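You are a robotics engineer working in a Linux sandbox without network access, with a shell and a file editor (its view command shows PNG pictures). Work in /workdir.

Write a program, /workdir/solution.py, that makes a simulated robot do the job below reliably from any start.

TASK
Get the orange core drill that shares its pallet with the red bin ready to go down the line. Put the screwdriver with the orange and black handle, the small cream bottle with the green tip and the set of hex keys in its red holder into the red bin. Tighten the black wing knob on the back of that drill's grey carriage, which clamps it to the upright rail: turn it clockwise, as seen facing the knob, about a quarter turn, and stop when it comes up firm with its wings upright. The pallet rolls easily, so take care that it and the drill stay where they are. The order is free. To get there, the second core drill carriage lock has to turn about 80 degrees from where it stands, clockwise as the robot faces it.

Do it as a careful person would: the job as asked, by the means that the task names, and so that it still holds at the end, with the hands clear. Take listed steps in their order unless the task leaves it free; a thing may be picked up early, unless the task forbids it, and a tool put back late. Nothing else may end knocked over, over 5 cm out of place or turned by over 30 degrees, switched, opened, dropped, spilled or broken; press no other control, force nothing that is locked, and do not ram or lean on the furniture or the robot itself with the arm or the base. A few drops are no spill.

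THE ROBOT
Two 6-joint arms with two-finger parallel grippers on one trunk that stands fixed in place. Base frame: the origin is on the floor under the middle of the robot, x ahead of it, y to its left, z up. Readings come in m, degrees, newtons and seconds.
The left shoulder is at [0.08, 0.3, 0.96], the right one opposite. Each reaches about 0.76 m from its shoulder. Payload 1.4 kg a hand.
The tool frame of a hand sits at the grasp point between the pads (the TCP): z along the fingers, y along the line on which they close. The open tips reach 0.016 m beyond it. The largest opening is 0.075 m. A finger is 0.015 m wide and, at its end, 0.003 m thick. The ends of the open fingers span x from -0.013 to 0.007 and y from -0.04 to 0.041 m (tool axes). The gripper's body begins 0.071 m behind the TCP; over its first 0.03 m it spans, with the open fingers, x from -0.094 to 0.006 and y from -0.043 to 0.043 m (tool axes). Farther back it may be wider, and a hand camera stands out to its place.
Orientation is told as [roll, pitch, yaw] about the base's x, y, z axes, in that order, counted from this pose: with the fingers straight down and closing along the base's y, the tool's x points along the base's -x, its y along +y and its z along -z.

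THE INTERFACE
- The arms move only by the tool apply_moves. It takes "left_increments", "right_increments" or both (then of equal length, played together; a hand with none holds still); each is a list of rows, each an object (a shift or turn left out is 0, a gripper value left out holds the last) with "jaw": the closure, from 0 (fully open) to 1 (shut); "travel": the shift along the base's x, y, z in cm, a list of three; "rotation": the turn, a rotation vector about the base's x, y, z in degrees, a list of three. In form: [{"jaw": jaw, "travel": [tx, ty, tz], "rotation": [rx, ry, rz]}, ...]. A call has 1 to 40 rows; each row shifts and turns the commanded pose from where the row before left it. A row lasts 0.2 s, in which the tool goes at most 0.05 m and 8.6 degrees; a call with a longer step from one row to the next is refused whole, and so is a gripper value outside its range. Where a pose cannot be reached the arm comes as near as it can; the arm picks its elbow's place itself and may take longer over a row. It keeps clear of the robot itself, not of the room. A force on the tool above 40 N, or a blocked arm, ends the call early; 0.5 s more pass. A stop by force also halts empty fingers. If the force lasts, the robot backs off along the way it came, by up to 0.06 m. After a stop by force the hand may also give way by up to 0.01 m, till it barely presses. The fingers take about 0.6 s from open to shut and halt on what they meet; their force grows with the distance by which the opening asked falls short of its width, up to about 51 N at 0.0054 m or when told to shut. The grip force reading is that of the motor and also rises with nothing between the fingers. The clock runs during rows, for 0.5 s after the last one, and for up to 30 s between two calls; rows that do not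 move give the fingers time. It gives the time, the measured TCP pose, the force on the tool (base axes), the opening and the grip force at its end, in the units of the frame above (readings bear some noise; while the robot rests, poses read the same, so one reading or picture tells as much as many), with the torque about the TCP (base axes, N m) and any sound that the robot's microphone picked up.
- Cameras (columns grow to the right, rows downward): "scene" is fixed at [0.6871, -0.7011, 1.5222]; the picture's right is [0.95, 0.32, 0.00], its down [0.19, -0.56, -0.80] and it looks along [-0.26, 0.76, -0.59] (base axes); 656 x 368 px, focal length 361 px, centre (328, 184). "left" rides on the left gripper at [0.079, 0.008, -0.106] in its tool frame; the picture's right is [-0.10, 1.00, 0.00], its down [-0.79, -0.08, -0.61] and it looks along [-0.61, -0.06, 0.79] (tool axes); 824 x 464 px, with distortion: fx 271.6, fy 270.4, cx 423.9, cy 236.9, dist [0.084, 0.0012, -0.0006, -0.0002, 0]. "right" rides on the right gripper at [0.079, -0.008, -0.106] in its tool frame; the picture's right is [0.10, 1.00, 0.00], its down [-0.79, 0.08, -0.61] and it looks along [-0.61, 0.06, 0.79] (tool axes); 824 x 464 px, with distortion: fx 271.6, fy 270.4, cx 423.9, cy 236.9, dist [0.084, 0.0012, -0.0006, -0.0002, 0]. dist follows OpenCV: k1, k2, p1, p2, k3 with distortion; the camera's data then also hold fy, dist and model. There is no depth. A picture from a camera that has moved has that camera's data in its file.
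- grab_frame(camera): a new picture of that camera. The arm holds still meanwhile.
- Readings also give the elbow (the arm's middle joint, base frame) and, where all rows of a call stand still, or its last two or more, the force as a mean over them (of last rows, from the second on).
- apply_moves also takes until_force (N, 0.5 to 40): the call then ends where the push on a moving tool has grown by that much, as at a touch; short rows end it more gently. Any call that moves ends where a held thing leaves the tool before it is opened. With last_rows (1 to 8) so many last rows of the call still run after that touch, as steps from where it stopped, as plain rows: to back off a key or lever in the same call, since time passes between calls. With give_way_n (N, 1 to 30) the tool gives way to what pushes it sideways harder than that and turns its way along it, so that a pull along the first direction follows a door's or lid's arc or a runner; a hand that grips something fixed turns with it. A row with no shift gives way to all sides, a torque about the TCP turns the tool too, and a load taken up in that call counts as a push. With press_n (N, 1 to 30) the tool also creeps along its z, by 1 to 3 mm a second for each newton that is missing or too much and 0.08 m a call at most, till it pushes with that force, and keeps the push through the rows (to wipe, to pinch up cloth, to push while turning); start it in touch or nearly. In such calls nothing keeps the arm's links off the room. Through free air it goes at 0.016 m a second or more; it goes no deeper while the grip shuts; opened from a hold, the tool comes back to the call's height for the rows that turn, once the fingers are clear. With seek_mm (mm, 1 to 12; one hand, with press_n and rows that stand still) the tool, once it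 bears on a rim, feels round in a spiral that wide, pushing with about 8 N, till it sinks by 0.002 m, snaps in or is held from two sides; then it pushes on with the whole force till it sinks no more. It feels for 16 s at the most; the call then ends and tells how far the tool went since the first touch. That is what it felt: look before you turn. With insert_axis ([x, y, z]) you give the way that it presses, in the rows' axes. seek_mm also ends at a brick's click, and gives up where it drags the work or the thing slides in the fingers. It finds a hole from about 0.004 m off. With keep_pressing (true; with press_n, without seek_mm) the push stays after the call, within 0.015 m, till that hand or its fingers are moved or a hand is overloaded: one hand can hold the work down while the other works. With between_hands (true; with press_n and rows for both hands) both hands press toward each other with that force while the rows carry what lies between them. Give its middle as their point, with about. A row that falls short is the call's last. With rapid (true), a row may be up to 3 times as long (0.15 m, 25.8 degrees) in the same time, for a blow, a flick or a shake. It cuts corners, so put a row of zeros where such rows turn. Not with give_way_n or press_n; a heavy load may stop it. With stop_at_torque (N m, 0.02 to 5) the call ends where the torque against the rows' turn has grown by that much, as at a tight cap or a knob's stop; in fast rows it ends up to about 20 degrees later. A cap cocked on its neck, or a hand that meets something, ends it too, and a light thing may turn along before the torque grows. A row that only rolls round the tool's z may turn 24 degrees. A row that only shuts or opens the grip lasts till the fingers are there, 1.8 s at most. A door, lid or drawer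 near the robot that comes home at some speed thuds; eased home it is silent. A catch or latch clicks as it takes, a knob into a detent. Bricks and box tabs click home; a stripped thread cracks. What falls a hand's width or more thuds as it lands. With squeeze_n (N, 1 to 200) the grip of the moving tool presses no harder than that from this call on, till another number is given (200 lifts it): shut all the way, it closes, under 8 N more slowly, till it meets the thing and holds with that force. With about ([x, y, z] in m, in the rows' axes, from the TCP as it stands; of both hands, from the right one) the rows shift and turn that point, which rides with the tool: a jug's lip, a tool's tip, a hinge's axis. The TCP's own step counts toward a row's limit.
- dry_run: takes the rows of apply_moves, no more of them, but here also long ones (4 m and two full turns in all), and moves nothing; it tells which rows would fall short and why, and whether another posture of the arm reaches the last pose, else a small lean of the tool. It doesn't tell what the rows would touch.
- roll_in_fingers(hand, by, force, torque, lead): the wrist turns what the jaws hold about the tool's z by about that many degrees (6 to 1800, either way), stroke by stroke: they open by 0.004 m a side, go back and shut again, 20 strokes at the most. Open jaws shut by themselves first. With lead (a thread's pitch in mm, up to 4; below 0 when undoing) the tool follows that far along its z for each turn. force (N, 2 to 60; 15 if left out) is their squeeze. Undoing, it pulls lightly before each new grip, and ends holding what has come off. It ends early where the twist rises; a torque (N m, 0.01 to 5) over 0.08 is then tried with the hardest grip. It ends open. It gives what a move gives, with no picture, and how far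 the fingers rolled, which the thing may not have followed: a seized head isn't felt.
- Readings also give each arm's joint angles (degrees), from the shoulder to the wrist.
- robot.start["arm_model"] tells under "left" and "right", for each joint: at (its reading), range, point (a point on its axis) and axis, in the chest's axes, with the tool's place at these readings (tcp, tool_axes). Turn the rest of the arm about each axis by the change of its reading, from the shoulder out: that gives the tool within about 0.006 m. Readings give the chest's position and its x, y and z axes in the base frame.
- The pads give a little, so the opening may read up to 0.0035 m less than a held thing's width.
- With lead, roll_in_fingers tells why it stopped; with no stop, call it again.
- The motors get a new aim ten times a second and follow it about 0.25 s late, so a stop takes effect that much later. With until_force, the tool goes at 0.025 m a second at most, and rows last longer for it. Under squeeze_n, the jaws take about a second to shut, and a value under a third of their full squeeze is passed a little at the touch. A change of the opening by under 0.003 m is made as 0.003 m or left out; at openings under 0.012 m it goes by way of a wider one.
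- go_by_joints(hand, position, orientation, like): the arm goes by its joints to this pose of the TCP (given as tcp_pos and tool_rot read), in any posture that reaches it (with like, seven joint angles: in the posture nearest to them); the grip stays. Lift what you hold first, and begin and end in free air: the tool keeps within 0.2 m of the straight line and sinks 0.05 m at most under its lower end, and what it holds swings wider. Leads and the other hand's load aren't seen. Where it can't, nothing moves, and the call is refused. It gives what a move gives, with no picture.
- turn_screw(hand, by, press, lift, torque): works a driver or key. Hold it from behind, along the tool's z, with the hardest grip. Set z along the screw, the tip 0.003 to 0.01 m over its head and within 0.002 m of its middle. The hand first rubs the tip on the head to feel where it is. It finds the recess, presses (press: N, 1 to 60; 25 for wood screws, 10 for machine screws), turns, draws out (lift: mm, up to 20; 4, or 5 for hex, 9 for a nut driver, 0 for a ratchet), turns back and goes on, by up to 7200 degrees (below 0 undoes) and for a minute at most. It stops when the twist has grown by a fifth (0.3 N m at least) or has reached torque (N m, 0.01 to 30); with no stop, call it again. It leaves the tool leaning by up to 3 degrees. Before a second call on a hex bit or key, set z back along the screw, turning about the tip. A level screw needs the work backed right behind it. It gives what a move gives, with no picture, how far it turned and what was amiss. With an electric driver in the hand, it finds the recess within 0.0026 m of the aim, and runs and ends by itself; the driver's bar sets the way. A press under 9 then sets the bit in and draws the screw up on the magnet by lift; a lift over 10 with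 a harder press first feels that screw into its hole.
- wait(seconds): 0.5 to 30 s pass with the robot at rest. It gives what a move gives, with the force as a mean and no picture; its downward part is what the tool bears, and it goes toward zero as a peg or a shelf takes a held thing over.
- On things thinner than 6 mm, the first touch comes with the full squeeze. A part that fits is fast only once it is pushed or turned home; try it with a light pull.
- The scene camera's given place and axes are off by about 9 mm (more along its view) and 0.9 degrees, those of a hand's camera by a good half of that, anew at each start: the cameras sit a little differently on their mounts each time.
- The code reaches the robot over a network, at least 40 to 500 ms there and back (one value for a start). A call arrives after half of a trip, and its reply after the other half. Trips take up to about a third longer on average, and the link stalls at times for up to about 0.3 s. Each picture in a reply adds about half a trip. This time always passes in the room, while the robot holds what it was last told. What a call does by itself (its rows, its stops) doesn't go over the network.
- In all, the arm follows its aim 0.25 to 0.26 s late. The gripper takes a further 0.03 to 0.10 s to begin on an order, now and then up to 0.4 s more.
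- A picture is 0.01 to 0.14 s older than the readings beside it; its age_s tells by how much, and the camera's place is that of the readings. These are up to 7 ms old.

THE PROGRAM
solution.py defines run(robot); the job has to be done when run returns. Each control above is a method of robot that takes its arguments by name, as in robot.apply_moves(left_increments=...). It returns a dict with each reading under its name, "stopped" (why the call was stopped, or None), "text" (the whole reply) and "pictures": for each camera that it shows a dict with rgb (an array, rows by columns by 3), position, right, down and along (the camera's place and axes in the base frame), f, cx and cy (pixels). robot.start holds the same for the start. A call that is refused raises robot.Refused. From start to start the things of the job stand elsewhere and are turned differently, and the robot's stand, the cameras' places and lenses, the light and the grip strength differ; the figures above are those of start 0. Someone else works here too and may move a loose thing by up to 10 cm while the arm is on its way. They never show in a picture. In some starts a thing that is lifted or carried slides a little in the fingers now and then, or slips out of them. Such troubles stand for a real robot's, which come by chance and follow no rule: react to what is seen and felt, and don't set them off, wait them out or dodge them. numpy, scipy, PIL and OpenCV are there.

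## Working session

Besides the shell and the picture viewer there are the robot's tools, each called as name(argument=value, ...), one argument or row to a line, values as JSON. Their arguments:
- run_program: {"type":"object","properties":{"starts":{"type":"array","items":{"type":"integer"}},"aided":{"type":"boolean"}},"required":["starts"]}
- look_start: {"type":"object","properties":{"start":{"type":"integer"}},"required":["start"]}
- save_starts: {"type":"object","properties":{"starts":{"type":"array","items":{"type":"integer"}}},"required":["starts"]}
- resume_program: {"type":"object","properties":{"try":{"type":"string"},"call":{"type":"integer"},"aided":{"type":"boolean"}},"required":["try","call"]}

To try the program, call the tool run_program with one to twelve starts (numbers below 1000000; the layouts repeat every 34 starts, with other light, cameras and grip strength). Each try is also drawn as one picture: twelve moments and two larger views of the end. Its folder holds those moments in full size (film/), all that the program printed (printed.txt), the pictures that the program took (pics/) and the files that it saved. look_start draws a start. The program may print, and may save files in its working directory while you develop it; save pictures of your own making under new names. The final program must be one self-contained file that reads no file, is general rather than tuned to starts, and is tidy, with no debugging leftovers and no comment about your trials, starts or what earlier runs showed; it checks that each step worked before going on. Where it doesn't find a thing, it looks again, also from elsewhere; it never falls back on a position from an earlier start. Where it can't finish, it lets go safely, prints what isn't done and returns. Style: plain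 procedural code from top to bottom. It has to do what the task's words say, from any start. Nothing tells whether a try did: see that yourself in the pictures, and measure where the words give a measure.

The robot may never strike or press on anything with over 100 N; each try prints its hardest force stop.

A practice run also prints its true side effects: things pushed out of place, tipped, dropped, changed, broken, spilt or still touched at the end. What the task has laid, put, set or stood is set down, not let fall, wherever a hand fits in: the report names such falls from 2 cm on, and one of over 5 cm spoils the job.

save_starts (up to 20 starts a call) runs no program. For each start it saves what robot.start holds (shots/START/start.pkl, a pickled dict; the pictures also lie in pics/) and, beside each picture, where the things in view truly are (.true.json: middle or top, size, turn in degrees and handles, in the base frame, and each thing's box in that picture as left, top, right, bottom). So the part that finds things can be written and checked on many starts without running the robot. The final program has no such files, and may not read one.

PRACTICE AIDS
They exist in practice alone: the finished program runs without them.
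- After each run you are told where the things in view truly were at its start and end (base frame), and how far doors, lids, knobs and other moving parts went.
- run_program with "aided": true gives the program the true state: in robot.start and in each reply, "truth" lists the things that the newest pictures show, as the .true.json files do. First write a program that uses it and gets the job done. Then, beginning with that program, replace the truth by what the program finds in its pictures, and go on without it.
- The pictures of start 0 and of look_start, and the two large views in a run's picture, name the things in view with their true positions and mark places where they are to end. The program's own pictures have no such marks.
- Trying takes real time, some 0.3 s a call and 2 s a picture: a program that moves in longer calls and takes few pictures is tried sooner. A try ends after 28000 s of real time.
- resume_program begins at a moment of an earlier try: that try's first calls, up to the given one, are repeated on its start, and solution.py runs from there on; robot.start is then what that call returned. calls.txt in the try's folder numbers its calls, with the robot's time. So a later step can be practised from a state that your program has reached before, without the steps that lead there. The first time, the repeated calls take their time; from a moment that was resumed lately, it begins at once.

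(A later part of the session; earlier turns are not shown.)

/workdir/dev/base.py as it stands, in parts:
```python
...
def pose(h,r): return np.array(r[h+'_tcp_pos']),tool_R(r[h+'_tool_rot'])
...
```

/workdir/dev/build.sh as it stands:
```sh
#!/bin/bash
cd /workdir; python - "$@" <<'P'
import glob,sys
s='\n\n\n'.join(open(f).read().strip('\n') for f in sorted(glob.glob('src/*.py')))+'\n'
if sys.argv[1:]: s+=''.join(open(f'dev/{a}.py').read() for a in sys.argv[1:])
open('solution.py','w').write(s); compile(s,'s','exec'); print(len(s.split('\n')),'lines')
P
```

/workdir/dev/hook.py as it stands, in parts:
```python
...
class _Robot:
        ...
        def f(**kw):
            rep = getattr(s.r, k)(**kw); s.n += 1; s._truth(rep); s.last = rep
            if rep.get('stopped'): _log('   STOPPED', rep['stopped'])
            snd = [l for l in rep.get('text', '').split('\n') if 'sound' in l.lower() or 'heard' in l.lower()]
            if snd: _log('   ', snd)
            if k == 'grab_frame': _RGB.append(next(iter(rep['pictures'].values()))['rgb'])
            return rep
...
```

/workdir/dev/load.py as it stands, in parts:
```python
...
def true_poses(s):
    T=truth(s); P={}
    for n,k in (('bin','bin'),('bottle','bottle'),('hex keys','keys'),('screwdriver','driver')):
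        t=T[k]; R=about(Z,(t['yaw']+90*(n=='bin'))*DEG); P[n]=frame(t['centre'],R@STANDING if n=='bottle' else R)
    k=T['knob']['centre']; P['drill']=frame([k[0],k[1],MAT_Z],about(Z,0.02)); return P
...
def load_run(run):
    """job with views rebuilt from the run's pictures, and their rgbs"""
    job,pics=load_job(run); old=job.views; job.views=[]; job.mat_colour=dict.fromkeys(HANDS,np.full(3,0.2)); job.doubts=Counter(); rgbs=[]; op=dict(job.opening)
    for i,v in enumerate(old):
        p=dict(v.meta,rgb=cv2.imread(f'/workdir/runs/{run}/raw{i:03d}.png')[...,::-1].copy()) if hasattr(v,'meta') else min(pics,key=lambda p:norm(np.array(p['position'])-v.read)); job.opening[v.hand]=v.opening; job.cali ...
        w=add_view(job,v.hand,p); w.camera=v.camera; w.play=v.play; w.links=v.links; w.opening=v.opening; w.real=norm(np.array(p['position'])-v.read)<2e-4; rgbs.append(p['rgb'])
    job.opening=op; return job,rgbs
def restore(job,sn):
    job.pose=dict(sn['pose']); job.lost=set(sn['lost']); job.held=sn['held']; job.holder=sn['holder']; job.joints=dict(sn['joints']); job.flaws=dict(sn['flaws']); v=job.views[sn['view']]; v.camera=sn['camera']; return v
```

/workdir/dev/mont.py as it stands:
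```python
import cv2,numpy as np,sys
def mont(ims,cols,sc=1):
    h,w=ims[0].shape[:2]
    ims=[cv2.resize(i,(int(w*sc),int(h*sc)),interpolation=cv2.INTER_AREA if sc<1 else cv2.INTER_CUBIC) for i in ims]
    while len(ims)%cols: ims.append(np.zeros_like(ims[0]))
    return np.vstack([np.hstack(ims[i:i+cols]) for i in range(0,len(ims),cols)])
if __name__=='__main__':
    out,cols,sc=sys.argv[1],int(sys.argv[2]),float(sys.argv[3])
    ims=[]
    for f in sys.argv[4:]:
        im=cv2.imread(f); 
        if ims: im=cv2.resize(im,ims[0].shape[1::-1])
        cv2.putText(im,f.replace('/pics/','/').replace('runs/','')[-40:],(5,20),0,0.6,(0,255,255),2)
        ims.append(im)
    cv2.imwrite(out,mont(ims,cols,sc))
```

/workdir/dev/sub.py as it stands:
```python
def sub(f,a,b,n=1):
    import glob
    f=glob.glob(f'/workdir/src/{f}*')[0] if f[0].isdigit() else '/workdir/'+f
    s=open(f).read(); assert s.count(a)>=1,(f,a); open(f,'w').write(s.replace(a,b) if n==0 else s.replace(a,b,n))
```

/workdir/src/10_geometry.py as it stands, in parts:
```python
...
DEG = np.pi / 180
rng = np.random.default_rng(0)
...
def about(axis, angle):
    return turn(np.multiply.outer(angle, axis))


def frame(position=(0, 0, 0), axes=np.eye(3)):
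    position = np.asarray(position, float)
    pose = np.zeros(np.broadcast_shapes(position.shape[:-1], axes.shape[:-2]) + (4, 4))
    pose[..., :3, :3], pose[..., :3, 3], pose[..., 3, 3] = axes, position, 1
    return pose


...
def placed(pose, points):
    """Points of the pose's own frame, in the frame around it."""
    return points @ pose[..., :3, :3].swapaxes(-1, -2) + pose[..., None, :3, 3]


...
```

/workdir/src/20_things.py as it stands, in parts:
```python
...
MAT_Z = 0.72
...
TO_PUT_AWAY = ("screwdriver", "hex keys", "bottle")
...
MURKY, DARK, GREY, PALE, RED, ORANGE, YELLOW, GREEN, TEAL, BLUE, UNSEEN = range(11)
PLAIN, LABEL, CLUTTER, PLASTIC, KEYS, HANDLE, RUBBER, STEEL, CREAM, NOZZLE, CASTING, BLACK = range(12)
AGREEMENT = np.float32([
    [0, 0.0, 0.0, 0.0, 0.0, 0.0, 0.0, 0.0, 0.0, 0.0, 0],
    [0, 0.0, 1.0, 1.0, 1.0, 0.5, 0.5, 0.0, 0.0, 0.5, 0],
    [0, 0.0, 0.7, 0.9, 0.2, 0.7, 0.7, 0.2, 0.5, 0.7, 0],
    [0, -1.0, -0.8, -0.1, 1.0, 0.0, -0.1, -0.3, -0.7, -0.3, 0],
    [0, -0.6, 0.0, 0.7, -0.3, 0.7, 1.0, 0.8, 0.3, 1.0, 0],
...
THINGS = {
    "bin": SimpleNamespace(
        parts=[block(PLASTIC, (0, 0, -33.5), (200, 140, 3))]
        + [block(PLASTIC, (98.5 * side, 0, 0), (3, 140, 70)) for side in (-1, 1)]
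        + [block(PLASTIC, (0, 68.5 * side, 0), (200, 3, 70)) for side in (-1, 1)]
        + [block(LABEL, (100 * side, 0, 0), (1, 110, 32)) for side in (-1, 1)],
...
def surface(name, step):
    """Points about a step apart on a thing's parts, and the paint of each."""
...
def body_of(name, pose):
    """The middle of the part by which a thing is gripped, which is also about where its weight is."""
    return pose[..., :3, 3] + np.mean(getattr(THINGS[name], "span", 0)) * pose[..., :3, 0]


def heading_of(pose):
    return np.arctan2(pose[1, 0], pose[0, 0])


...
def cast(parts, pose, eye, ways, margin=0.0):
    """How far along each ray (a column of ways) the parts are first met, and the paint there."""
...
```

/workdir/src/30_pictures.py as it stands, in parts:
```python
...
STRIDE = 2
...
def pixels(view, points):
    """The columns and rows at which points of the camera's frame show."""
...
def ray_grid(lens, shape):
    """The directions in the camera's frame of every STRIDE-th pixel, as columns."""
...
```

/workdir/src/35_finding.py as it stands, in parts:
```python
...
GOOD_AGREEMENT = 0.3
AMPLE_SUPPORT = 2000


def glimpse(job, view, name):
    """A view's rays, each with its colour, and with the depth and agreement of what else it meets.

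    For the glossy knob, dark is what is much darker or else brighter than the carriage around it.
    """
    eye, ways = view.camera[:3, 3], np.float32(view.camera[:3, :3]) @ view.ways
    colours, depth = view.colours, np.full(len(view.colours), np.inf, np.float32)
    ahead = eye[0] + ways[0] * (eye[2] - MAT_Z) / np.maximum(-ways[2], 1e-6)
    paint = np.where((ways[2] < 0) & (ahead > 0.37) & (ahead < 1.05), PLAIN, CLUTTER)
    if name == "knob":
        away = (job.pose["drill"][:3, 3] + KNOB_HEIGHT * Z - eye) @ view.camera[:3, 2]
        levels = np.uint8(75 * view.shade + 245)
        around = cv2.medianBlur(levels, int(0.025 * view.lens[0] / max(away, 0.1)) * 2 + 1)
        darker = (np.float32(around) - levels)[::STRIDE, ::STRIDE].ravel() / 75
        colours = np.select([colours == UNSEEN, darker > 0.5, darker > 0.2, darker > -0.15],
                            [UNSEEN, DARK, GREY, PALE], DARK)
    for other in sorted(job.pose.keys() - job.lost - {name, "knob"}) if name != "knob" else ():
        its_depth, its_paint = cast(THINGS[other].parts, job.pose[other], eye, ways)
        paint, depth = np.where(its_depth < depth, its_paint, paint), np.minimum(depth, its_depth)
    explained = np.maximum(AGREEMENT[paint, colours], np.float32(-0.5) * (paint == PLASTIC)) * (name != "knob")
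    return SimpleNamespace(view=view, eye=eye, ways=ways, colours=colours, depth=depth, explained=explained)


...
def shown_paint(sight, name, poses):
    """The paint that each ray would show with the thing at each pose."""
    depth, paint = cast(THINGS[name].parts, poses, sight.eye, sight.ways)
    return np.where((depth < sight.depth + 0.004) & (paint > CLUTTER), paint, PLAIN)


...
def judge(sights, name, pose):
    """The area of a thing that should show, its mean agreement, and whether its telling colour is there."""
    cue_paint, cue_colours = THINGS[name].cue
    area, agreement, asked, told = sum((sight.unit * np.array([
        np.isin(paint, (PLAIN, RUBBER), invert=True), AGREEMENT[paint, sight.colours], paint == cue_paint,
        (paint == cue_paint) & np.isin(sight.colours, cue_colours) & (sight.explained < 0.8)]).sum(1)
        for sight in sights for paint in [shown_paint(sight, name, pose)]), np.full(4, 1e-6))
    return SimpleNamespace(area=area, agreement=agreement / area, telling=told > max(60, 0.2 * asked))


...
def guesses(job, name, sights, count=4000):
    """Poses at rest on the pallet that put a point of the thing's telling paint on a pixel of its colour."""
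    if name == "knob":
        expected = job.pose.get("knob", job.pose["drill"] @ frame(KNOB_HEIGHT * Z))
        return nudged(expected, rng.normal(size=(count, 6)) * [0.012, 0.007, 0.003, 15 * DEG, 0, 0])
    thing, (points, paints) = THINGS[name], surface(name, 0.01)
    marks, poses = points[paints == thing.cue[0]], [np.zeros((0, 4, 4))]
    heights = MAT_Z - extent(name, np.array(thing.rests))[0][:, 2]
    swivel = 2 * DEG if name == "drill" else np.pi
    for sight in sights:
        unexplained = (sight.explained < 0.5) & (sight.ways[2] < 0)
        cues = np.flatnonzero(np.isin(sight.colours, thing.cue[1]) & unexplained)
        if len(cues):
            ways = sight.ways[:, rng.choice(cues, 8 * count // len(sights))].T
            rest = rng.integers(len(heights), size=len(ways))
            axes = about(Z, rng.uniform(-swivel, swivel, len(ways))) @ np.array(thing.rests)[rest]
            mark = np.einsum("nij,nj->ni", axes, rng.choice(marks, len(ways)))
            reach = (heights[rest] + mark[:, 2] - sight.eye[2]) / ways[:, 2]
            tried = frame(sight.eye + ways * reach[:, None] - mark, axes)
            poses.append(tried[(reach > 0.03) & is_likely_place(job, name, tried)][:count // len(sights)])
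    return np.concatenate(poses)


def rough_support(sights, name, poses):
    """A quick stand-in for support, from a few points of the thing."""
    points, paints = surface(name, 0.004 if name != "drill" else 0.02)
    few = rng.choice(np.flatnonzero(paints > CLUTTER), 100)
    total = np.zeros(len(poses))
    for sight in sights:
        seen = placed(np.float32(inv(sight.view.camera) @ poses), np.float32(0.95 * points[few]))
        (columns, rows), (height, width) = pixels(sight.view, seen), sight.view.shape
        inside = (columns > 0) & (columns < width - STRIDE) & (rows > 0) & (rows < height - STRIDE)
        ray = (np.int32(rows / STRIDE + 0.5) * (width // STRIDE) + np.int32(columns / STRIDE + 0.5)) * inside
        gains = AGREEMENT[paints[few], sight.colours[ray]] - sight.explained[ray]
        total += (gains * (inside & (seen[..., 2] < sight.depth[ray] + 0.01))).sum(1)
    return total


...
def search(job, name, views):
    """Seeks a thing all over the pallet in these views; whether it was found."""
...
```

View /workdir/out/m.jpg

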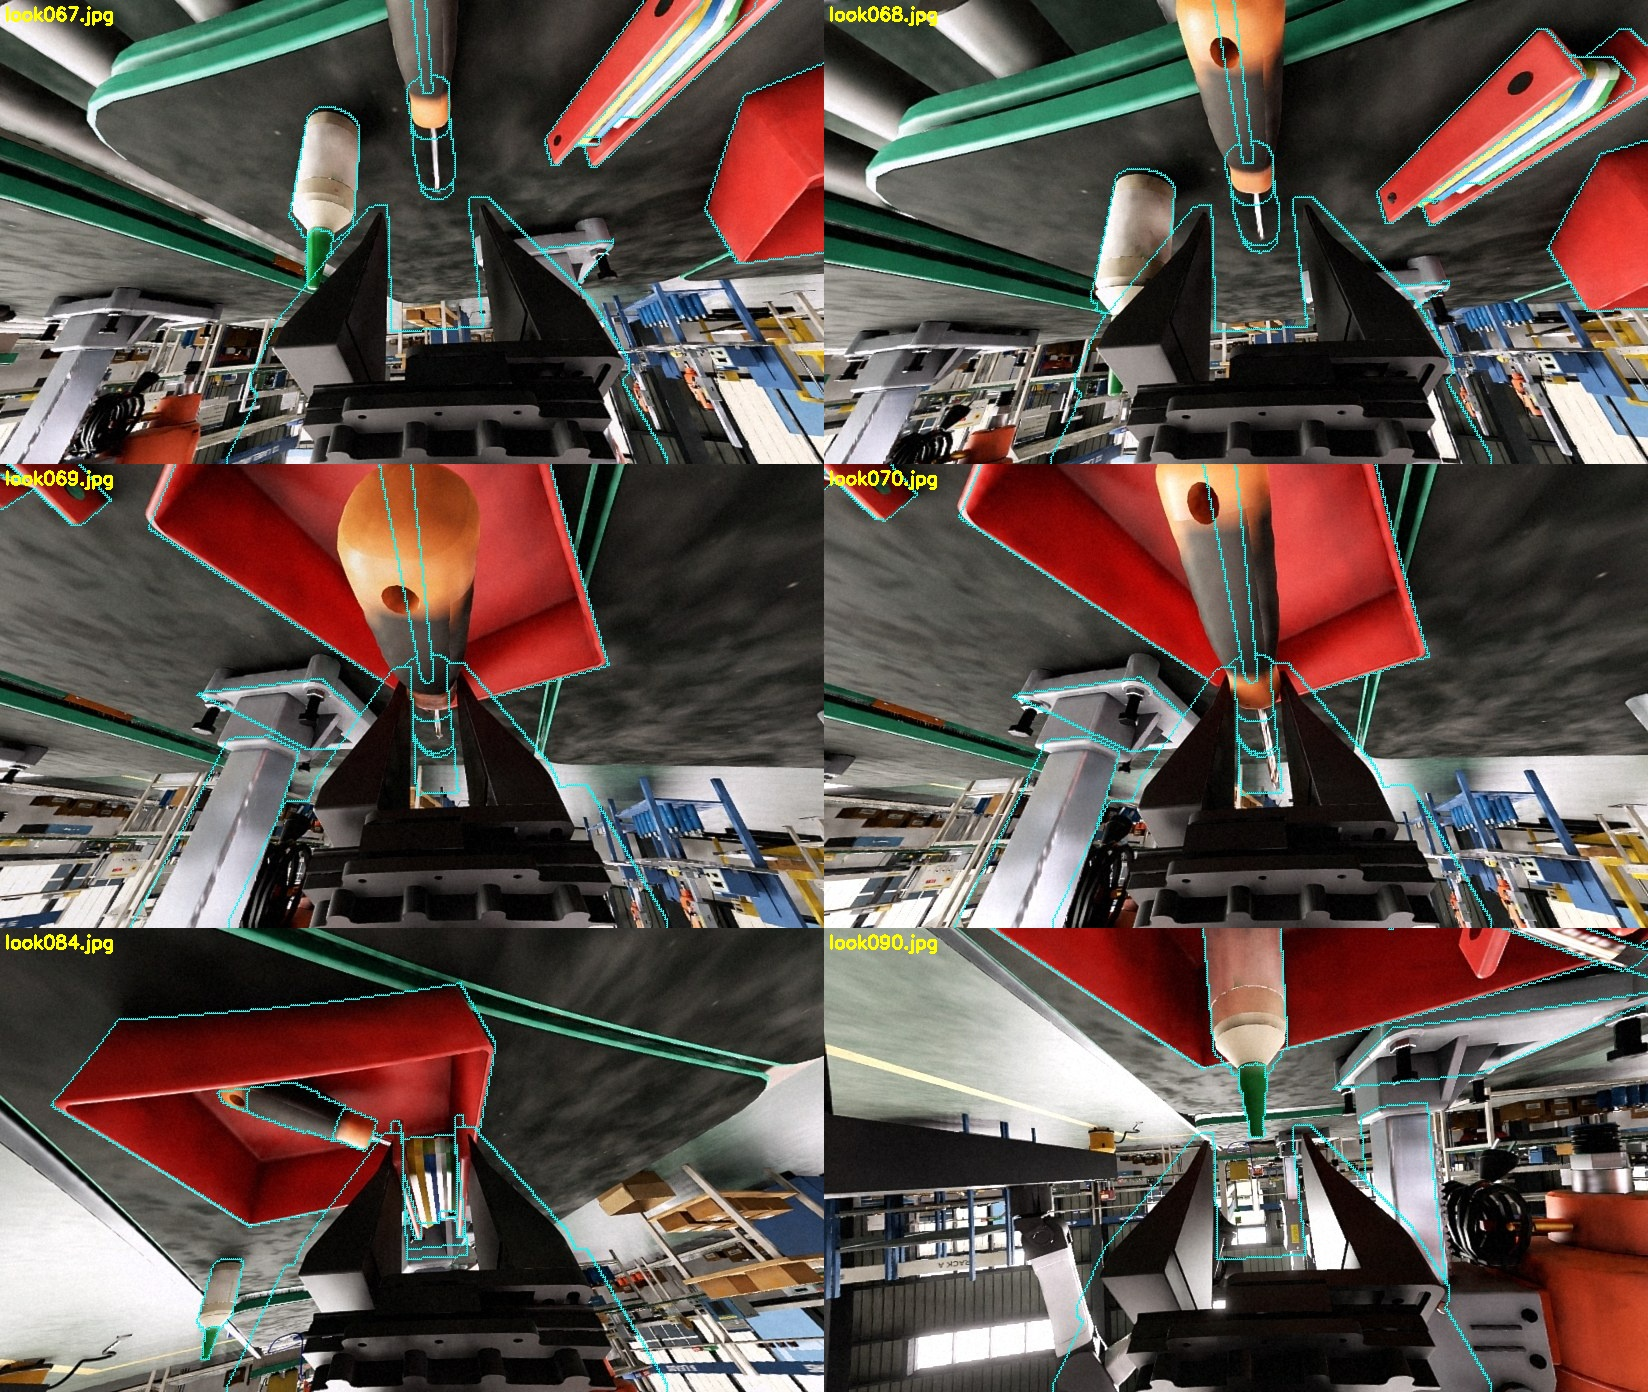

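```bash
cd /workdir/dev; cat truth.py; cat t7.py; cat t3.py; ls -d ../runs/*/job.pkl.gz | wc -l; for r in ../runs/*/; do [ -f $r/raw000.png ] && basename $r; done | tr '\n' ' '; ls ../runs/020_start1021 ../runs/020_start1021/pics | head -40; ls ../runs/020_start1021/pics | wc -l; df -h /workdir | tail -1
python - <<'E'
from load import *
for s in range(34):
    P=true_poses(s); p=P['screwdriver']; b=(p@[-0.102,0,0,1])[:2]; t=(p@[0.102,0,0,1])[:2]
    print(s,'butt',b*1000,'tip',t*1000,'hex',P['hex keys'][:2,3]*1000,'bot',P['bottle'][:2,3]*1000,'drill',P['drill'][:2,3]*1000)
E
```

```text
import json
def truth(s):
    T={}
    for c in ['scene','left','right']:
        for t in json.load(open(f'/workdir/shots/{s%34}/pics/000_{c}.true.json'))['things']:
            T[{'hex key set':'keys','threadlock bottle':'bottle','cross screwdriver':'driver','parts bin':'bin','second core drill carriage lock':'knob'}.get(t['name'],t['name'])]=t
    return T
# spread of single-view follow results about the gauge, and false doubts
from load import *
E={}; lost=Counter()
for run in sys.argv[2:]:
    job,rgbs=load_run(run); s0=job.snapshots[0]; off=s0['pose']['bin'][:2,3]-s0['truth']['bin']['centre'][:2]
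    for sn in job.snapshots:
        n=sn['name']
        if n=='knob' or n==sn['held'] or sn['view']>45: continue
        v=restore(job,sn); job.doubts=Counter(); t=np.array(sn['truth'][n]['centre'][:2])
        if not v.links or norm(job.pose[n][:2,3]-off-t)>0.025: continue
        if n=='bin': job.pose[n]=job.pose[n].copy(); job.pose[n][:2,3]=t+off
        ok=follow(job,n,v); lost[n]+=n in job.lost
        if n in job.lost: print(run,sn['view'],n,'lost')
        if ok: E.setdefault(n,[]).append(norm(job.pose[n][:2,3]-off-t)*1000)
for n,e in E.items(): print(sys.argv[1],n,len(e),np.percentile(e,[50,90,97,100]).round(1),'lost',lost[n])
from load import *
C=[('016_start18',38),('016_start18',56),('016_start18',72),('016_start26',23),('016_start33',27),('016_start4',39),('016_start11',28),('016_start25',27)]
for run,a in C[int(sys.argv[1])::2]:
    job,rgbs=load_run(run); sn=[s for s in job.snapshots if s['view']==a+9][-1]; views=job.views[a:a+10]
    for forget in (0,1):
      for rep in range(2):
        restore(job,sn); job.held=None; inside=[n for n in TO_PUT_AWAY if over_bin(job,frame(sn['truth'][n]['centre']))]; job.lost=set(inside)
        if forget:
            for n in inside: del job.pose[n]
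        t=time.time(); seek_lost(job,views); off=job.pose['bin'][:3,3]-sn['truth']['bin']['centre']; o=[]
        for n in inside:
            T=sn['truth'][n]
            if n in job.lost: o.append(n[:3]+' LOST'); continue
            j=judge([narrowed(glimpse(job,v,n),n,job.pose[n],0.009,300) for v in views],n,job.pose[n])
            o.append(f"{n[:3]} {((job.pose[n][:3,3]-off-T['centre'])*1000).round()} {(np.degrees(heading_of(job.pose[n]))-T['yaw']+90)%180-90 if n!='bottle' else 0:.0f} a{j.agreement:.2f} {in_bin(job,n)}")
        print(run,a,'forget' if forget else '      ',' | '.join(o),f'{time.time()-t:.0f}s',flush=True)
85
013_start1 013_start17 013_start3 013_start4 013_start5 013_start6 013_start7 013_start9 014_start0 014_start11 014_start13 014_start14 014_start15 014_start18 014_start19 014_start20 014_start22 014_start8 015_start14 015_start19 015_start20 015_start22 015_start23 015_start24 015_start25 015_start26 015_start27 015_start28 015_start29 015_start31 016_start10 016_start11 016_start18 016_start25 016_start26 016_start28 016_start29 016_start3 016_start32 016_start33 016_start4 016_start5 017_start34 017_start35 017_start36 017_start40 017_start41 017_start42 017_start43 017_start46 017_start47 017_start50 017_start52 017_start55 018_start43 018_start45 018_start55 018_start59 018_start60 018_start61 018_start62 018_start63 018_start64 018_start66 018_start67 018_start77 022_start1029 023_start1019 023_start1020 023_start1021 023_start1029 023_start1055 023_start1063 ../runs/020_start1021:
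calls.txt
film
film.png
pics
printed.txt
solution.py

../runs/020_start1021/pics:
000_left.json
000_left.png
000_right.json
000_right.png
000_scene.json
000_scene.png
006_left.json
006_left.png
008_left.json
008_left.png
011_left.json
011_left.png
014_left.json
014_left.png
016_left.json
016_left.png
019_left.json
019_left.png
021_left.json
021_left.png
027_right.json
027_right.png
029_right.json
029_right.png
032_right.json
032_right.png
035_right.json
035_right.png
037_right.json
037_right.png
040_right.json
112
/dev/vda        252G  8.5G   73G  11% /
0 butt [ 564.37 -291.86] tip [ 417.63 -150.14] hex [468. -37.] bot [561. -41.] drill [654.   8.]
1 butt [ 313.23 -138.21] tip [512.77 -95.79] hex [418.  -9.] bot [ 398. -204.] drill [604. -42.]
2 butt [ 583.89 -310.06] tip [ 488.11 -129.94] hex [598.  -3.] bot [495. -13.] drill [704. -42.]
3 butt [ 544.39 -311.11] tip [ 747.61 -328.89] hex [ 533. -119.] bot [ 673. -110.] drill [704. -92.]
4 butt [ 493.94 -105.11] tip [ 674.06 -200.89] hex [539.  37.] bot [682.  28.] drill [704.   8.]
5 butt [ 560.79 -379.77] tip [ 603.21 -180.23] hex [568. -38.] bot [499. -18.] drill [654. -42.]
6 butt [ 637.52 -337.95] tip [ 472.48 -218.05] hex [436. -56.] bot [ 611. -129.] drill [654. -92.]
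7 butt [ 641.5  -333.55] tip [ 524.5  -166.45] hex [570. -10.] bot [639. -65.] drill [704. -42.]
8 butt [ 544.11 -203.56] tip [ 457.89 -388.44] hex [567. -98.] bot [488. -81.] drill [654. -92.]
9 butt [ 447.29 -134.32] tip [ 536.71 -317.68] hex [687.  31.] bot [674. -89.] drill [704. -42.]
10 butt [654.56 -43.06] tip [ 647.44 -246.94] hex [546.  20.] bot [ 590. -130.] drill [704.   8.]
11 butt [ 700.01 -151.48] tip [ 505.99 -214.52] hex [640. -52.] bot [482. -44.] drill [704. -42.]
12 butt [ 554.87 -260.46] tip [ 755.13 -221.54] hex [493. -73.] bot [607. -70.] drill [704. -42.]
13 butt [ 522.79 -340.44] tip [ 589.21 -147.56] hex [431. -68.] bot [ 458. -261.] drill [654. -92.]
14 butt [ 351.48 -208.95] tip [516.52 -89.05] hex [495.  52.] bot [512. -36.] drill [604.   8.]
15 butt [ 612.68 -394.97] tip [ 563.32 -197.03] hex [570. -60.] bot [ 575. -118.] drill [704. -92.]
16 butt [ 504.12 -265.31] tip [ 685.88 -172.69] hex [520.  40.] bot [568. -42.] drill [654.   8.]
17 butt [ 448.99 -323.8 ] tip [ 651.01 -352.2 ] hex [603. -66.] bot [ 473. -123.] drill [704. -92.]
18 butt [ 496.87 -229.46] tip [ 697.13 -190.54] hex [492.  47.] bot [570. -32.] drill [654.   8.]
19 butt [ 599.46 -124.87] tip [ 560.54 -325.13] hex [ 441. -116.] bot [622. -79.] drill [654. -92.]
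20 butt [ 573.75 -178.88] tip [ 370.25 -193.12] hex [435.   1.] bot [571. -30.] drill [654.   8.]
21 butt [ 478. -100.] tip [ 682. -100.] hex [648.  -6.] bot [ 534. -174.] drill [704.   8.]
22 butt [ 595.86 -300.37] tip [ 454.14 -153.63] hex [449.  37.] bot [558. -38.] drill [604.   8.]
23 butt [ 396.51 -286.18] tip [479.49 -99.82] hex [480. -38.] bot [586. -73.] drill [604. -42.]
24 butt [ 593.12 -159.88] tip [ 448.88 -304.12] hex [520. -10.] bot [ 570. -101.] drill [654. -42.]
25 butt [ 593.43 -306.24] tip [ 568.57 -103.76] hex [570.  40.] bot [471.  46.] drill [704.   8.]
26 butt [ 459.23 -196.79] tip [ 658.77 -239.21] hex [564. -48.] bot [666. -26.] drill [704. -42.]
27 butt [ 514.08 -309.98] tip [ 647.92 -156.02] hex [557. -15.] bot [ 441. -124.] drill [654. -42.]
28 butt [563.39 -94.54] tip [ 440.61 -257.46] hex [576.  -8.] bot [450. -18.] drill [654.   8.]
29 butt [ 586.2  -321.01] tip [ 557.8  -118.99] hex [496. -25.] bot [ 481. -156.] drill [704.   8.]
30 butt [ 477.75 -361.8 ] tip [ 614.25 -210.2 ] hex [596. -75.] bot [503. -94.] drill [704. -92.]
31 butt [ 363.99 -218.8 ] tip [ 566.01 -247.2 ] hex [538. -26.] bot [469.  10.] drill [604.   8.]
32 butt [ 641.44 -197.66] tip [ 438.56 -176.34] hex [600. -54.] bot [438. -95.] drill [654. -42.]
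33 butt [ 516.05 -320.5 ] tip [ 407.95 -147.5 ] hex [ 568. -103.] bot [514. -83.] drill [654. -92.]
```

```bash
cd /workdir/dev; mkdir -p cache; cat > mkcache.py <<'E'
from load import *
runs=[os.path.basename(os.path.dirname(f)) for f in sorted(glob.glob('/workdir/runs/*/raw000.png'))]
for run in runs[int(sys.argv[1])::2]:
    if os.path.exists(f'cache/{run}.pkl'): continue
    try:
        job,rgbs=load_run(run); sn=job.snapshots[0]
    except Exception as e: print(run,'skip',e); continue
    for v in job.views: v.texture=v.bare=v.ways=None; v.shade=None; v.links=bool(v.links)
    job.drives=None
    pickle.dump(job,open(f'cache/{run}.pkl','wb'))
E
export OMP_NUM_THREADS=1; (timeout 560 python mkcache.py 0 & timeout 560 python mkcache.py 1; wait); ls cache | wc -l; du -sh cache
```

```text
014_start14 skip Ran out of input
72
370M	cache
```

```bash
cd /workdir/dev; cat > bench.py <<'E'
# usage: bench.py patchfile|- names reps part/parts [runs...]   search benchmark on cached survey views
import load; from load import *
def cached(run):
    job=pickle.load(open(f'/workdir/dev/cache/{run}.pkl','rb'))
    for v in job.views: v.ways=ray_grid(v.lens,v.shape)
    return job
def true_pose(sn,n):
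    t=sn['truth'][n]; off=sn['pose']['bin'][:3,3]-sn['truth']['bin']['centre']; off[2]=0
    return frame(np.array(t['centre'])+off,about(Z,t['yaw']*DEG))
def wrong(n,p,t):
    d=norm((p-t)[:2,3])*1000; a=(heading_of(p)-heading_of(t))/DEG
    a=0 if n=='bottle' else abs((a+90)%180-90) if n=='hex keys' else abs((a+180)%360-180)
    return d,a
if __name__=='__main__':
    if sys.argv[1]!='-': exec(open(sys.argv[1]).read(),load.__dict__)
    names=[n for n in TO_PUT_AWAY if n[0] in sys.argv[2]]; reps=int(sys.argv[3]); a,b=map(int,sys.argv[4].split('/'))
    runs=sys.argv[5:] or sorted(f[:-4] for f in os.listdir('cache'))
    bad=Counter(); tot=Counter(); E={n:[] for n in names}; t0=time.time()
    for run in runs[a::b]:
        job=cached(run); sn=job.snapshots[0]
        for n in names:
            if n not in sn['truth']: continue
            t=true_pose(sn,n)
            if n=='screwdriver' and (np.array(sn['truth'][n]['handles'][0])-sn['truth'][n]['centre'])@t[:3,0]>0: t=t@frame(axes=about(Z,np.pi))
            for k in range(reps):
                views=job.views[:16] if k%2==0 else [job.views[i] for i in (2,3,4,5,6,9,10,11,12,13)]
                restore(job,sn); job.lost={n}; del job.pose[n]; tot[n]+=1
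                if not load.search(job,n,views): bad[n]+=1; print(run,n,k,'NONE',flush=True); continue
                d,an=wrong(n,job.pose[n],t); E[n].append(d)
                if d>20 or an>8: bad[n]+=1; print(run,n,k,f'{d:.0f}mm {an:.0f}deg',flush=True)
    print({n:f'{bad[n]}/{tot[n]} {np.percentile(E[n],[50,90]).round(1)}' for n in names},f'{(time.time()-t0)/sum(tot.values()):.1f}s each')
E
export OMP_NUM_THREADS=1; L1="013_start1 017_start35 023_start1021 023_start1055"; (python bench.py - s 8 0/2 $L1 & python bench.py - s 8 1/2 $L1; wait); (timeout 500 python bench.py - s 2 0/2 & timeout 500 python bench.py - s 2 1/2; wait)
```

```text
013_start1 screwdriver 0 24mm 130deg
023_start1021 screwdriver 0 18mm 94deg
023_start1021 screwdriver 1 93mm 102deg
023_start1055 screwdriver 3 89mm 101deg
023_start1021 screwdriver 4 93mm 100deg
{'screwdriver': '1/16 [3.2 4.7]'} 4.6s each
{'screwdriver': '4/16 [ 3.8 58.4]'} 4.7s each
013_start1 screwdriver 0 24mm 130deg
{'screwdriver': '0/72 [3.1 5.2]'} 4.3s eachTraceback (most recent call last):
  File "/workdir/dev/bench.py", line 28, in <module>
    if not load.search(job,n,views): bad[n]+=1; print(run,n,k,'NONE',flush=True); continue
           ~~~~~~~~~~~^^^^^^^^^^^^^
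  File "/workdir/src/35_finding.py", line 172, in search
    poses, found = guesses(job, name, sights), []
                   ~~~~~~~^^^^^^^^^^^^^^^^^^^
  File "/workdir/src/35_finding.py", line 132, in guesses
    poses.append(tried[(reach > 0.03) & is_likely_place(job, name, tried)][:count // len(sights)])
                                        ~~~~~~~~~~~~~~~^^^^^^^^^^^^^^^^^^
  File "/workdir/src/35_finding.py", line 109, in is_likely_place
    middle, half = job.pose["drill"][:2, 3] + (-0.12, -0.018), (0.27, 0.32)
                   ~~~~~~~~^^^^^^^^^
KeyError: 'drill'
```

```bash
cd /workdir/dev; cp -r ../src ../old/src10; python - <<'E'
import sys; sys.path.insert(0,'/workdir/dev')
from sub import sub
sub('35','''        close = norm((poses - pose)[:, :3, 3], axis=1) < 0.03
''','''        close = norm(body_of(name, poses) - body_of(name, pose), axis=1) < 0.03
''')
E
sed -i "s/job=cached(run); sn=job.snapshots\[0\]/job=cached(run); sn=job.snapshots[0]\n        if 'drill' not in sn['pose']: continue/" bench.py
cat > p_clip.py <<'E'
_glimpse=glimpse
def glimpse(job, view, name):
    eye, ways = view.camera[:3, 3], np.float32(view.camera[:3, :3]) @ view.ways
    colours, depth = view.colours, np.full(len(view.colours), np.inf, np.float32)
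    ahead = eye[0] + ways[0] * (eye[2] - MAT_Z) / np.maximum(-ways[2], 1e-6)
    paint = np.where((ways[2] < 0) & (ahead > 0.37) & (ahead < 1.05), PLAIN, CLUTTER)
    for other in sorted(job.pose.keys() - job.lost - {name, "knob"}) if name != "knob" else ():
        its_depth, its_paint = cast(THINGS[other].parts, job.pose[other], eye, ways)
        paint, depth = np.where(its_depth < depth, its_paint, paint), np.minimum(depth, its_depth)
    explained = np.maximum(AGREEMENT[paint, colours], np.float32(-0.5) * (paint == PLASTIC)) * (name != "knob")
    return SimpleNamespace(view=view, eye=eye, ways=ways, colours=colours, depth=depth, explained=explained, behind=paint)
EXPLAINED=np.maximum(AGREEMENT, np.float32(-0.5)*(np.arange(12)==PLASTIC)[:,None])
GAIN=AGREEMENT[:,None]-EXPLAINED[None]
GAIN[:,CLUTTER]=np.maximum(GAIN[:,CLUTTER],np.minimum(AGREEMENT,0))
GAIN[PLAIN]=0
def narrowed(sight, name, pose, margin, count=1500):
    parts = [part for part in THINGS[name].parts if part.paint > CLUTTER]
    depth = cast(parts, pose, sight.eye, sight.ways, margin)[0] + margin
    near = np.flatnonzero((depth < sight.depth + margin) & (sight.colours != UNSEEN))
    spacing = 1000 * STRIDE * np.maximum(depth[near], 0.04) / sight.view.lens[0]
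    areas = spacing**2 / norm(sight.ways[:, near], axis=0)
    if len(near):
        near = near[np.searchsorted(np.cumsum(areas), np.linspace(0, 0.9999, count) * areas.sum())]
    return SimpleNamespace(eye=sight.eye, ways=sight.ways[:, near], colours=sight.colours[near], behind=sight.behind[near],
                           depth=sight.depth[near], explained=sight.explained[near], unit=areas.sum() / count)
def support(sights, name, poses):
    total = np.zeros(poses.shape[:-2])
    for sight in sights:
        total += sight.unit * GAIN[shown_paint(sight, name, poses), sight.behind, sight.colours].sum(-1)
    return total
def rough_support(sights, name, poses):
    points, paints = surface(name, 0.004 if name != "drill" else 0.02)
    few = rng.choice(np.flatnonzero(paints > CLUTTER), 100)
    total = np.zeros(len(poses))
    for sight in sights:
        seen = placed(np.float32(inv(sight.view.camera) @ poses), np.float32(0.95 * points[few]))
        (columns, rows), (height, width) = pixels(sight.view, seen), sight.view.shape
        inside = (columns > 0) & (columns < width - STRIDE) & (rows > 0) & (rows < height - STRIDE)
        ray = (np.int32(rows / STRIDE + 0.5) * (width // STRIDE) + np.int32(columns / STRIDE + 0.5)) * inside
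        gains = GAIN[paints[few], sight.behind[ray], sight.colours[ray]]
        total += (gains * (inside & (seen[..., 2] < sight.depth[ray] + 0.01))).sum(1)
    return total
E
export OMP_NUM_THREADS=1; L1="013_start1 017_start35 023_start1021 023_start1055"; (python bench.py - s 12 0/1 $L1 > ../out/a.txt & python bench.py p_clip.py s 12 0/1 $L1 > ../out/b.txt; wait); cat ../out/a.txt; echo; cat ../out/b.txt
```

```text
013_start1 screwdriver 8 18mm 84deg
023_start1021 screwdriver 2 92mm 98deg
023_start1021 screwdriver 9 92mm 99deg
023_start1055 screwdriver 2 91mm 99deg
023_start1055 screwdriver 3 26mm 179deg
023_start1055 screwdriver 4 18mm 75deg
023_start1055 screwdriver 5 91mm 102deg
023_start1055 screwdriver 9 23mm 160deg
023_start1055 screwdriver 10 22mm 97deg
{'screwdriver': '9/48 [ 3.4 24. ]'} 3.2s each

{'screwdriver': '0/48 [3.4 4.5]'} 3.3s each
```

```bash
cd /workdir/dev; python - <<'E'
import sys; sys.path.insert(0,'/workdir/dev')
from sub import sub
sub('35','''AMPLE_SUPPORT = 2000

''','''AMPLE_SUPPORT = 2000

# How well a colour is explained by the paint that a ray meets anyway, and what is gained by another paint
# in front of that. Clutter comes in all colours, so a match counts for little there, but never against.
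EXPLAINED = np.maximum(AGREEMENT, 0)
EXPLAINED[PLASTIC] = np.maximum(AGREEMENT[PLASTIC], -0.5)
GAIN = AGREEMENT[:, None] - EXPLAINED
GAIN[:, CLUTTER] = np.maximum(GAIN[:, CLUTTER], np.minimum(AGREEMENT, 0))
GAIN[PLAIN] = 0

''')
sub('35','''with the depth and agreement of what else it meets.''','''with the depth and paint of what else it meets.''')
sub('35','''    paint = np.where((ways[2] < 0) & (ahead > 0.37) & (ahead < 1.05), PLAIN, CLUTTER)
''','''    behind = np.where((ways[2] < 0) & (ahead > 0.37) & (ahead < 1.05) | (name == "knob"), PLAIN, CLUTTER)
''')
sub('35','''        paint, depth = np.where(its_depth < depth, its_paint, paint), np.minimum(depth, its_depth)
    explained = np.maximum(AGREEMENT[paint, colours], np.float32(-0.5) * (paint == PLASTIC)) * (name != "knob")
    return SimpleNamespace(view=view, eye=eye, ways=ways, colours=colours, depth=depth, explained=explained)
''','''        behind, depth = np.where(its_depth < depth, its_paint, behind), np.minimum(depth, its_depth)
    return SimpleNamespace(view=view, eye=eye, ways=ways, colours=colours, depth=depth, behind=behind)
''')
sub('35','''depth=sight.depth[near], explained=sight.explained[near], unit''','''depth=sight.depth[near], behind=sight.behind[near], unit''')
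sub('35','''    total = np.zeros(poses.shape[:-2])
    for sight in sights:
        paint = shown_paint(sight, name, poses)
        total += sight.unit * ((AGREEMENT[paint, sight.colours] - sight.explained) * (paint != PLAIN)).sum(-1)
    return total


def judge(sights, name, pose):
    """The area of a thing that should show, its mean agreement, and whether its telling colour is there."""
    cue_paint, cue_colours = THINGS[name].cue
''','''    return sum(sight.unit * GAIN[shown_paint(sight, name, poses), sight.behind, sight.colours].sum(-1)
               for sight in sights)


def shows_cue(sight, name, most_explained):
    """Which rays have a thing's telling colour, and not from what else they meet."""
    return (np.isin(sight.colours, THINGS[name].cue[1])
            & (EXPLAINED[sight.behind, sight.colours] < most_explained))


def judge(sights, name, pose):
    """The area of a thing that should show, its mean agreement, and whether its telling colour is there."""
    cue_paint = THINGS[name].cue[0]
''')
sub('35','''(paint == cue_paint) & np.isin(sight.colours, cue_colours) & (sight.explained < 0.8)]).sum(1)''','''(paint == cue_paint) & shows_cue(sight, name, 0.8)]).sum(1)''')
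sub('35','''        unexplained = (sight.explained < 0.5) & (sight.ways[2] < 0)
        cues = np.flatnonzero(np.isin(sight.colours, thing.cue[1]) & unexplained)
''','''        cues = np.flatnonzero(shows_cue(sight, name, 0.5) & (sight.ways[2] < 0))
''')
sub('35','''        gains = AGREEMENT[paints[few], sight.colours[ray]] - sight.explained[ray]
''','''        gains = GAIN[paints[few], sight.behind[ray], sight.colours[ray]]
''')
E
grep -n "explained" ../src/*.py | cut -c1-150
export OMP_NUM_THREADS=1; (python bench.py - shb 2 0/2 > ../out/a.txt & python bench.py - shb 2 1/2 > ../out/b.txt; wait); cat ../out/a.txt; echo; cat ../out/b.txt
```

```text
../src/35_finding.py:7:# How well a colour is explained by the paint that a ray meets anyway, and what is gained by another paint
../src/35_finding.py:63:def shows_cue(sight, name, most_explained):
../src/35_finding.py:66:            & (EXPLAINED[sight.behind, sight.colours] < most_explained))
Still running in the background as job /tmp/bash_jobs.1000/3b5114d449d6 (pid 9987).
```

```bash
cat /tmp/bash_jobs.1000/3b5114d449d6/stdout | tail -30; cat /tmp/bash_jobs.1000/3b5114d449d6/stderr
```

```text
../src/35_finding.py:7:# How well a colour is explained by the paint that a ray meets anyway, and what is gained by another paint
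../src/35_finding.py:63:def shows_cue(sight, name, most_explained):
../src/35_finding.py:66:            & (EXPLAINED[sight.behind, sight.colours] < most_explained))
{'screwdriver': '0/70 [3.2 6.1]', 'hex keys': '0/70 [1.3 2.7]', 'bottle': '0/70 [1.9 3.6]'} 5.5s each

{'screwdriver': '0/72 [3.1 5.6]', 'hex keys': '0/72 [1.4 2.7]', 'bottle': '0/72 [1.9 3.5]'} 5.5s each
```

```bash
cd /workdir/dev; cat > bench2.py <<'E'
# whole seek_lost from the survey views + phantoms with each thing blanked out
from bench import *
a,b=map(int,sys.argv[1].split('/'))
for run in sorted(f[:-4] for f in os.listdir('cache'))[a::b]:
    if not run[:3] in ('016','017','018','023'): continue
    job=cached(run); sn=job.snapshots[0]; restore(job,sn); old=dict(sn['pose']); out=[]
    if 'drill' not in old: continue
    _,rg=None,None
    job.pose={}; job.lost=set(THINGS)
    for n in ('bin','drill'):
        if not load.search(job,n,job.views[:16]): out.append(n+' NONE'); break
        d=norm((job.pose[n]-old[n])[:2,3])*1000
        if d>(4 if n=='bin' else 12): out.append(f'{n} off {d:.0f}')
    views=[job.views[i] for i in (2,3,4,5,6,9,10,11,12,13)]
    for n in TO_PUT_AWAY:
        restore(job,sn); p0=job.pose[n]; keep=[v.colours for v in views]
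        for v in views:
            d,_=cast(THINGS[n].parts,p0,v.camera[:3,3],np.float32(v.camera[:3,:3])@v.ways,0.008); v.colours=np.where(np.isfinite(d)&(v.colours!=UNSEEN),DARK,v.colours)
        job.lost={n}
        if load.search(job,n,views):
            near=[narrowed(glimpse(job,v,n),n,job.pose[n],0.009,300) for v in views]; j=judge(near,n,job.pose[n])
            out.append(f'PHANTOM {n} {(job.pose[n][:2,3]*1000).round()} a{j.agreement:.2f}/{j.area:.0f} s{support(near,n,job.pose[n]):.0f}')
        for v,c in zip(views,keep): v.colours=c
    print(run,' | '.join(out),flush=True)
E
export OMP_NUM_THREADS=1; (python bench2.py 0/2 > ../out/a.txt 2>&1 & python bench2.py 1/2 > ../out/b.txt 2>&1; wait); cat ../out/a.txt ../out/b.txt | awk 'NF>1'; cat ../out/a.txt ../out/b.txt | wc -l
```

```text
017_start36 drill off 14
018_start64 drill off 14
42
```

```bash
cd /workdir/dev; export OMP_NUM_THREADS=1; (timeout 570 python t3.py 0 > ../out/a.txt 2>&1 & timeout 570 python t3.py 1 > ../out/b.txt 2>&1; wait); cat ../out/a.txt ../out/b.txt
```

```text
016_start18 38        scr [-4. -1. -5.] 2 a0.82 True 4s
016_start18 38        scr [-3. -2. -5.] 1 a0.81 True 6s
016_start18 38 forget scr [-4. -1. -5.] 2 a0.82 True 5s
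016_start18 38 forget scr [-4. -1. -4.] 3 a0.80 True 5s
016_start18 72        scr [-2. -1. -6.] 0 a0.80 True | hex [-2. -0.  1.] 1 a0.85 True | bot [-2. -1. -1.] 0 a0.73 True 17s
016_start18 72        scr [-2. -1. -7.] 0 a0.82 True | hex [-3.  0.  1.] 0 a0.83 True | bot [-2. -1. -1.] 0 a0.72 True 15s
016_start18 72 forget scr [-3. -2. -6.] -0 a0.79 True | hex [-3.  0.  2.] 0 a0.85 True | bot [-2. -1. -0.] 0 a0.72 True 17s
016_start18 72 forget scr [-2. -0. -6.] 1 a0.80 True | hex [-4. -1.  2.] 2 a0.83 True | bot [-1. -1. -0.] 0 a0.72 True 18s
016_start33 27        scr [-3. -3. -4.] 1 a0.80 True 4s
016_start33 27        scr [-4. -3. -5.] 1 a0.78 True 5s
016_start33 27 forget scr [-4. -3. -4.] 1 a0.80 True 4s
016_start33 27 forget scr [-3. -3. -4.] 1 a0.79 True 4s
016_start11 28        scr [  3. -12.  -1.] 1 a0.77 True | hex [ -2. -15.   2.] -1 a0.85 True 11s
016_start11 28        scr [  4. -13.  -1.] 1 a0.76 True | hex [ -1. -15.   2.] 0 a0.85 True 15s
016_start11 28 forget scr [  3. -13.  -0.] 3 a0.78 True | hex [ -1. -16.   2.] 0 a0.85 True 9s
016_start11 28 forget scr [  3. -12.  -1.] 1 a0.75 True | hex [ -1. -16.   3.] -0 a0.85 True 10s
016_start18 56        scr [-2. -1. -5.] -0 a0.76 True | hex [-2.  3. -0.] 0 a0.87 True 14s
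016_start18 56        scr [-2. -1. -5.] -1 a0.75 True | hex [-3.  2.  1.] 1 a0.88 True 12s
016_start18 56 forget scr [-1. -1. -5.] -1 a0.76 True | hex [-4.  2.  1.] 0 a0.87 True 12s
016_start18 56 forget scr LOST | hex [-112.  -18.  -13.] -75 a0.87 True 11s
016_start26 23        scr [-3. -0. -2.] 1 a0.86 True 4s
016_start26 23        scr [-3. -0. -2.] 1 a0.83 True 5s
016_start26 23 forget scr [-2. -0. -3.] 1 a0.85 True 4s
016_start26 23 forget scr [-2. -0. -3.] 1 a0.85 True 4s
016_start4 39        scr [-6. -5. -5.] 1 a0.85 True | hex [-5.  1. -1.] -1 a0.88 True 9s
016_start4 39        scr [-7. -6. -4.] 0 a0.84 True | hex [-5. -1.  0.] -0 a0.87 True 10s
016_start4 39 forget scr [-6. -5. -5.] -0 a0.84 True | hex [-5. -2. -1.] 0 a0.88 True 9s
016_start4 39 forget scr [-6. -5. -5.] -0 a0.84 True | hex [-4.  0. -2.] -1 a0.88 True 12s
016_start25 27        scr [-1.  1.  1.] -0 a0.80 True 4s
016_start25 27        scr [-0.  2.  0.] -1 a0.82 True 4s
016_start25 27 forget scr [ 1.  4. -2.] -0 a0.79 True 3s
016_start25 27 forget scr [ 1.  4. -2.] -1 a0.80 True 4s
```

```bash
cd /workdir/dev; export OMP_NUM_THREADS=1; R="018_start43 018_start45 018_start55 018_start59 018_start60 018_start61 018_start62 018_start63 017_start35 023_start1021"; sed 's#/workdir/src/#/workdir/old/src10/#' load.py > load_old.py; sed 's/from load import/from load_old import/' t7.py > t7_old.py; (timeout 570 python t7.py new $R > ../out/a.txt 2>&1 & timeout 570 python t7_old.py old $R > ../out/b.txt 2>&1; wait); cat ../out/a.txt ../out/b.txt; ./build.sh hook; awk 'length>112' ../src/*.py
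```

```text
new bin 145 [1.6 3.  4.  5.4] lost 0
new hex keys 100 [1.8 3.6 5.2 8.9] lost 0
new bottle 108 [ 2.3  4.3  6.6 10.6] lost 0
new screwdriver 84 [ 3.2  5.5  6.4 10. ] lost 0
old bin 145 [1.6 2.9 4.  5.4] lost 0
old hex keys 100 [1.8 3.6 5.2 8.9] lost 0
old bottle 108 [ 2.2  4.3  6.6 10.6] lost 0
old screwdriver 84 [ 3.2  5.5  6.4 10. ] lost 0
1688 lines
```

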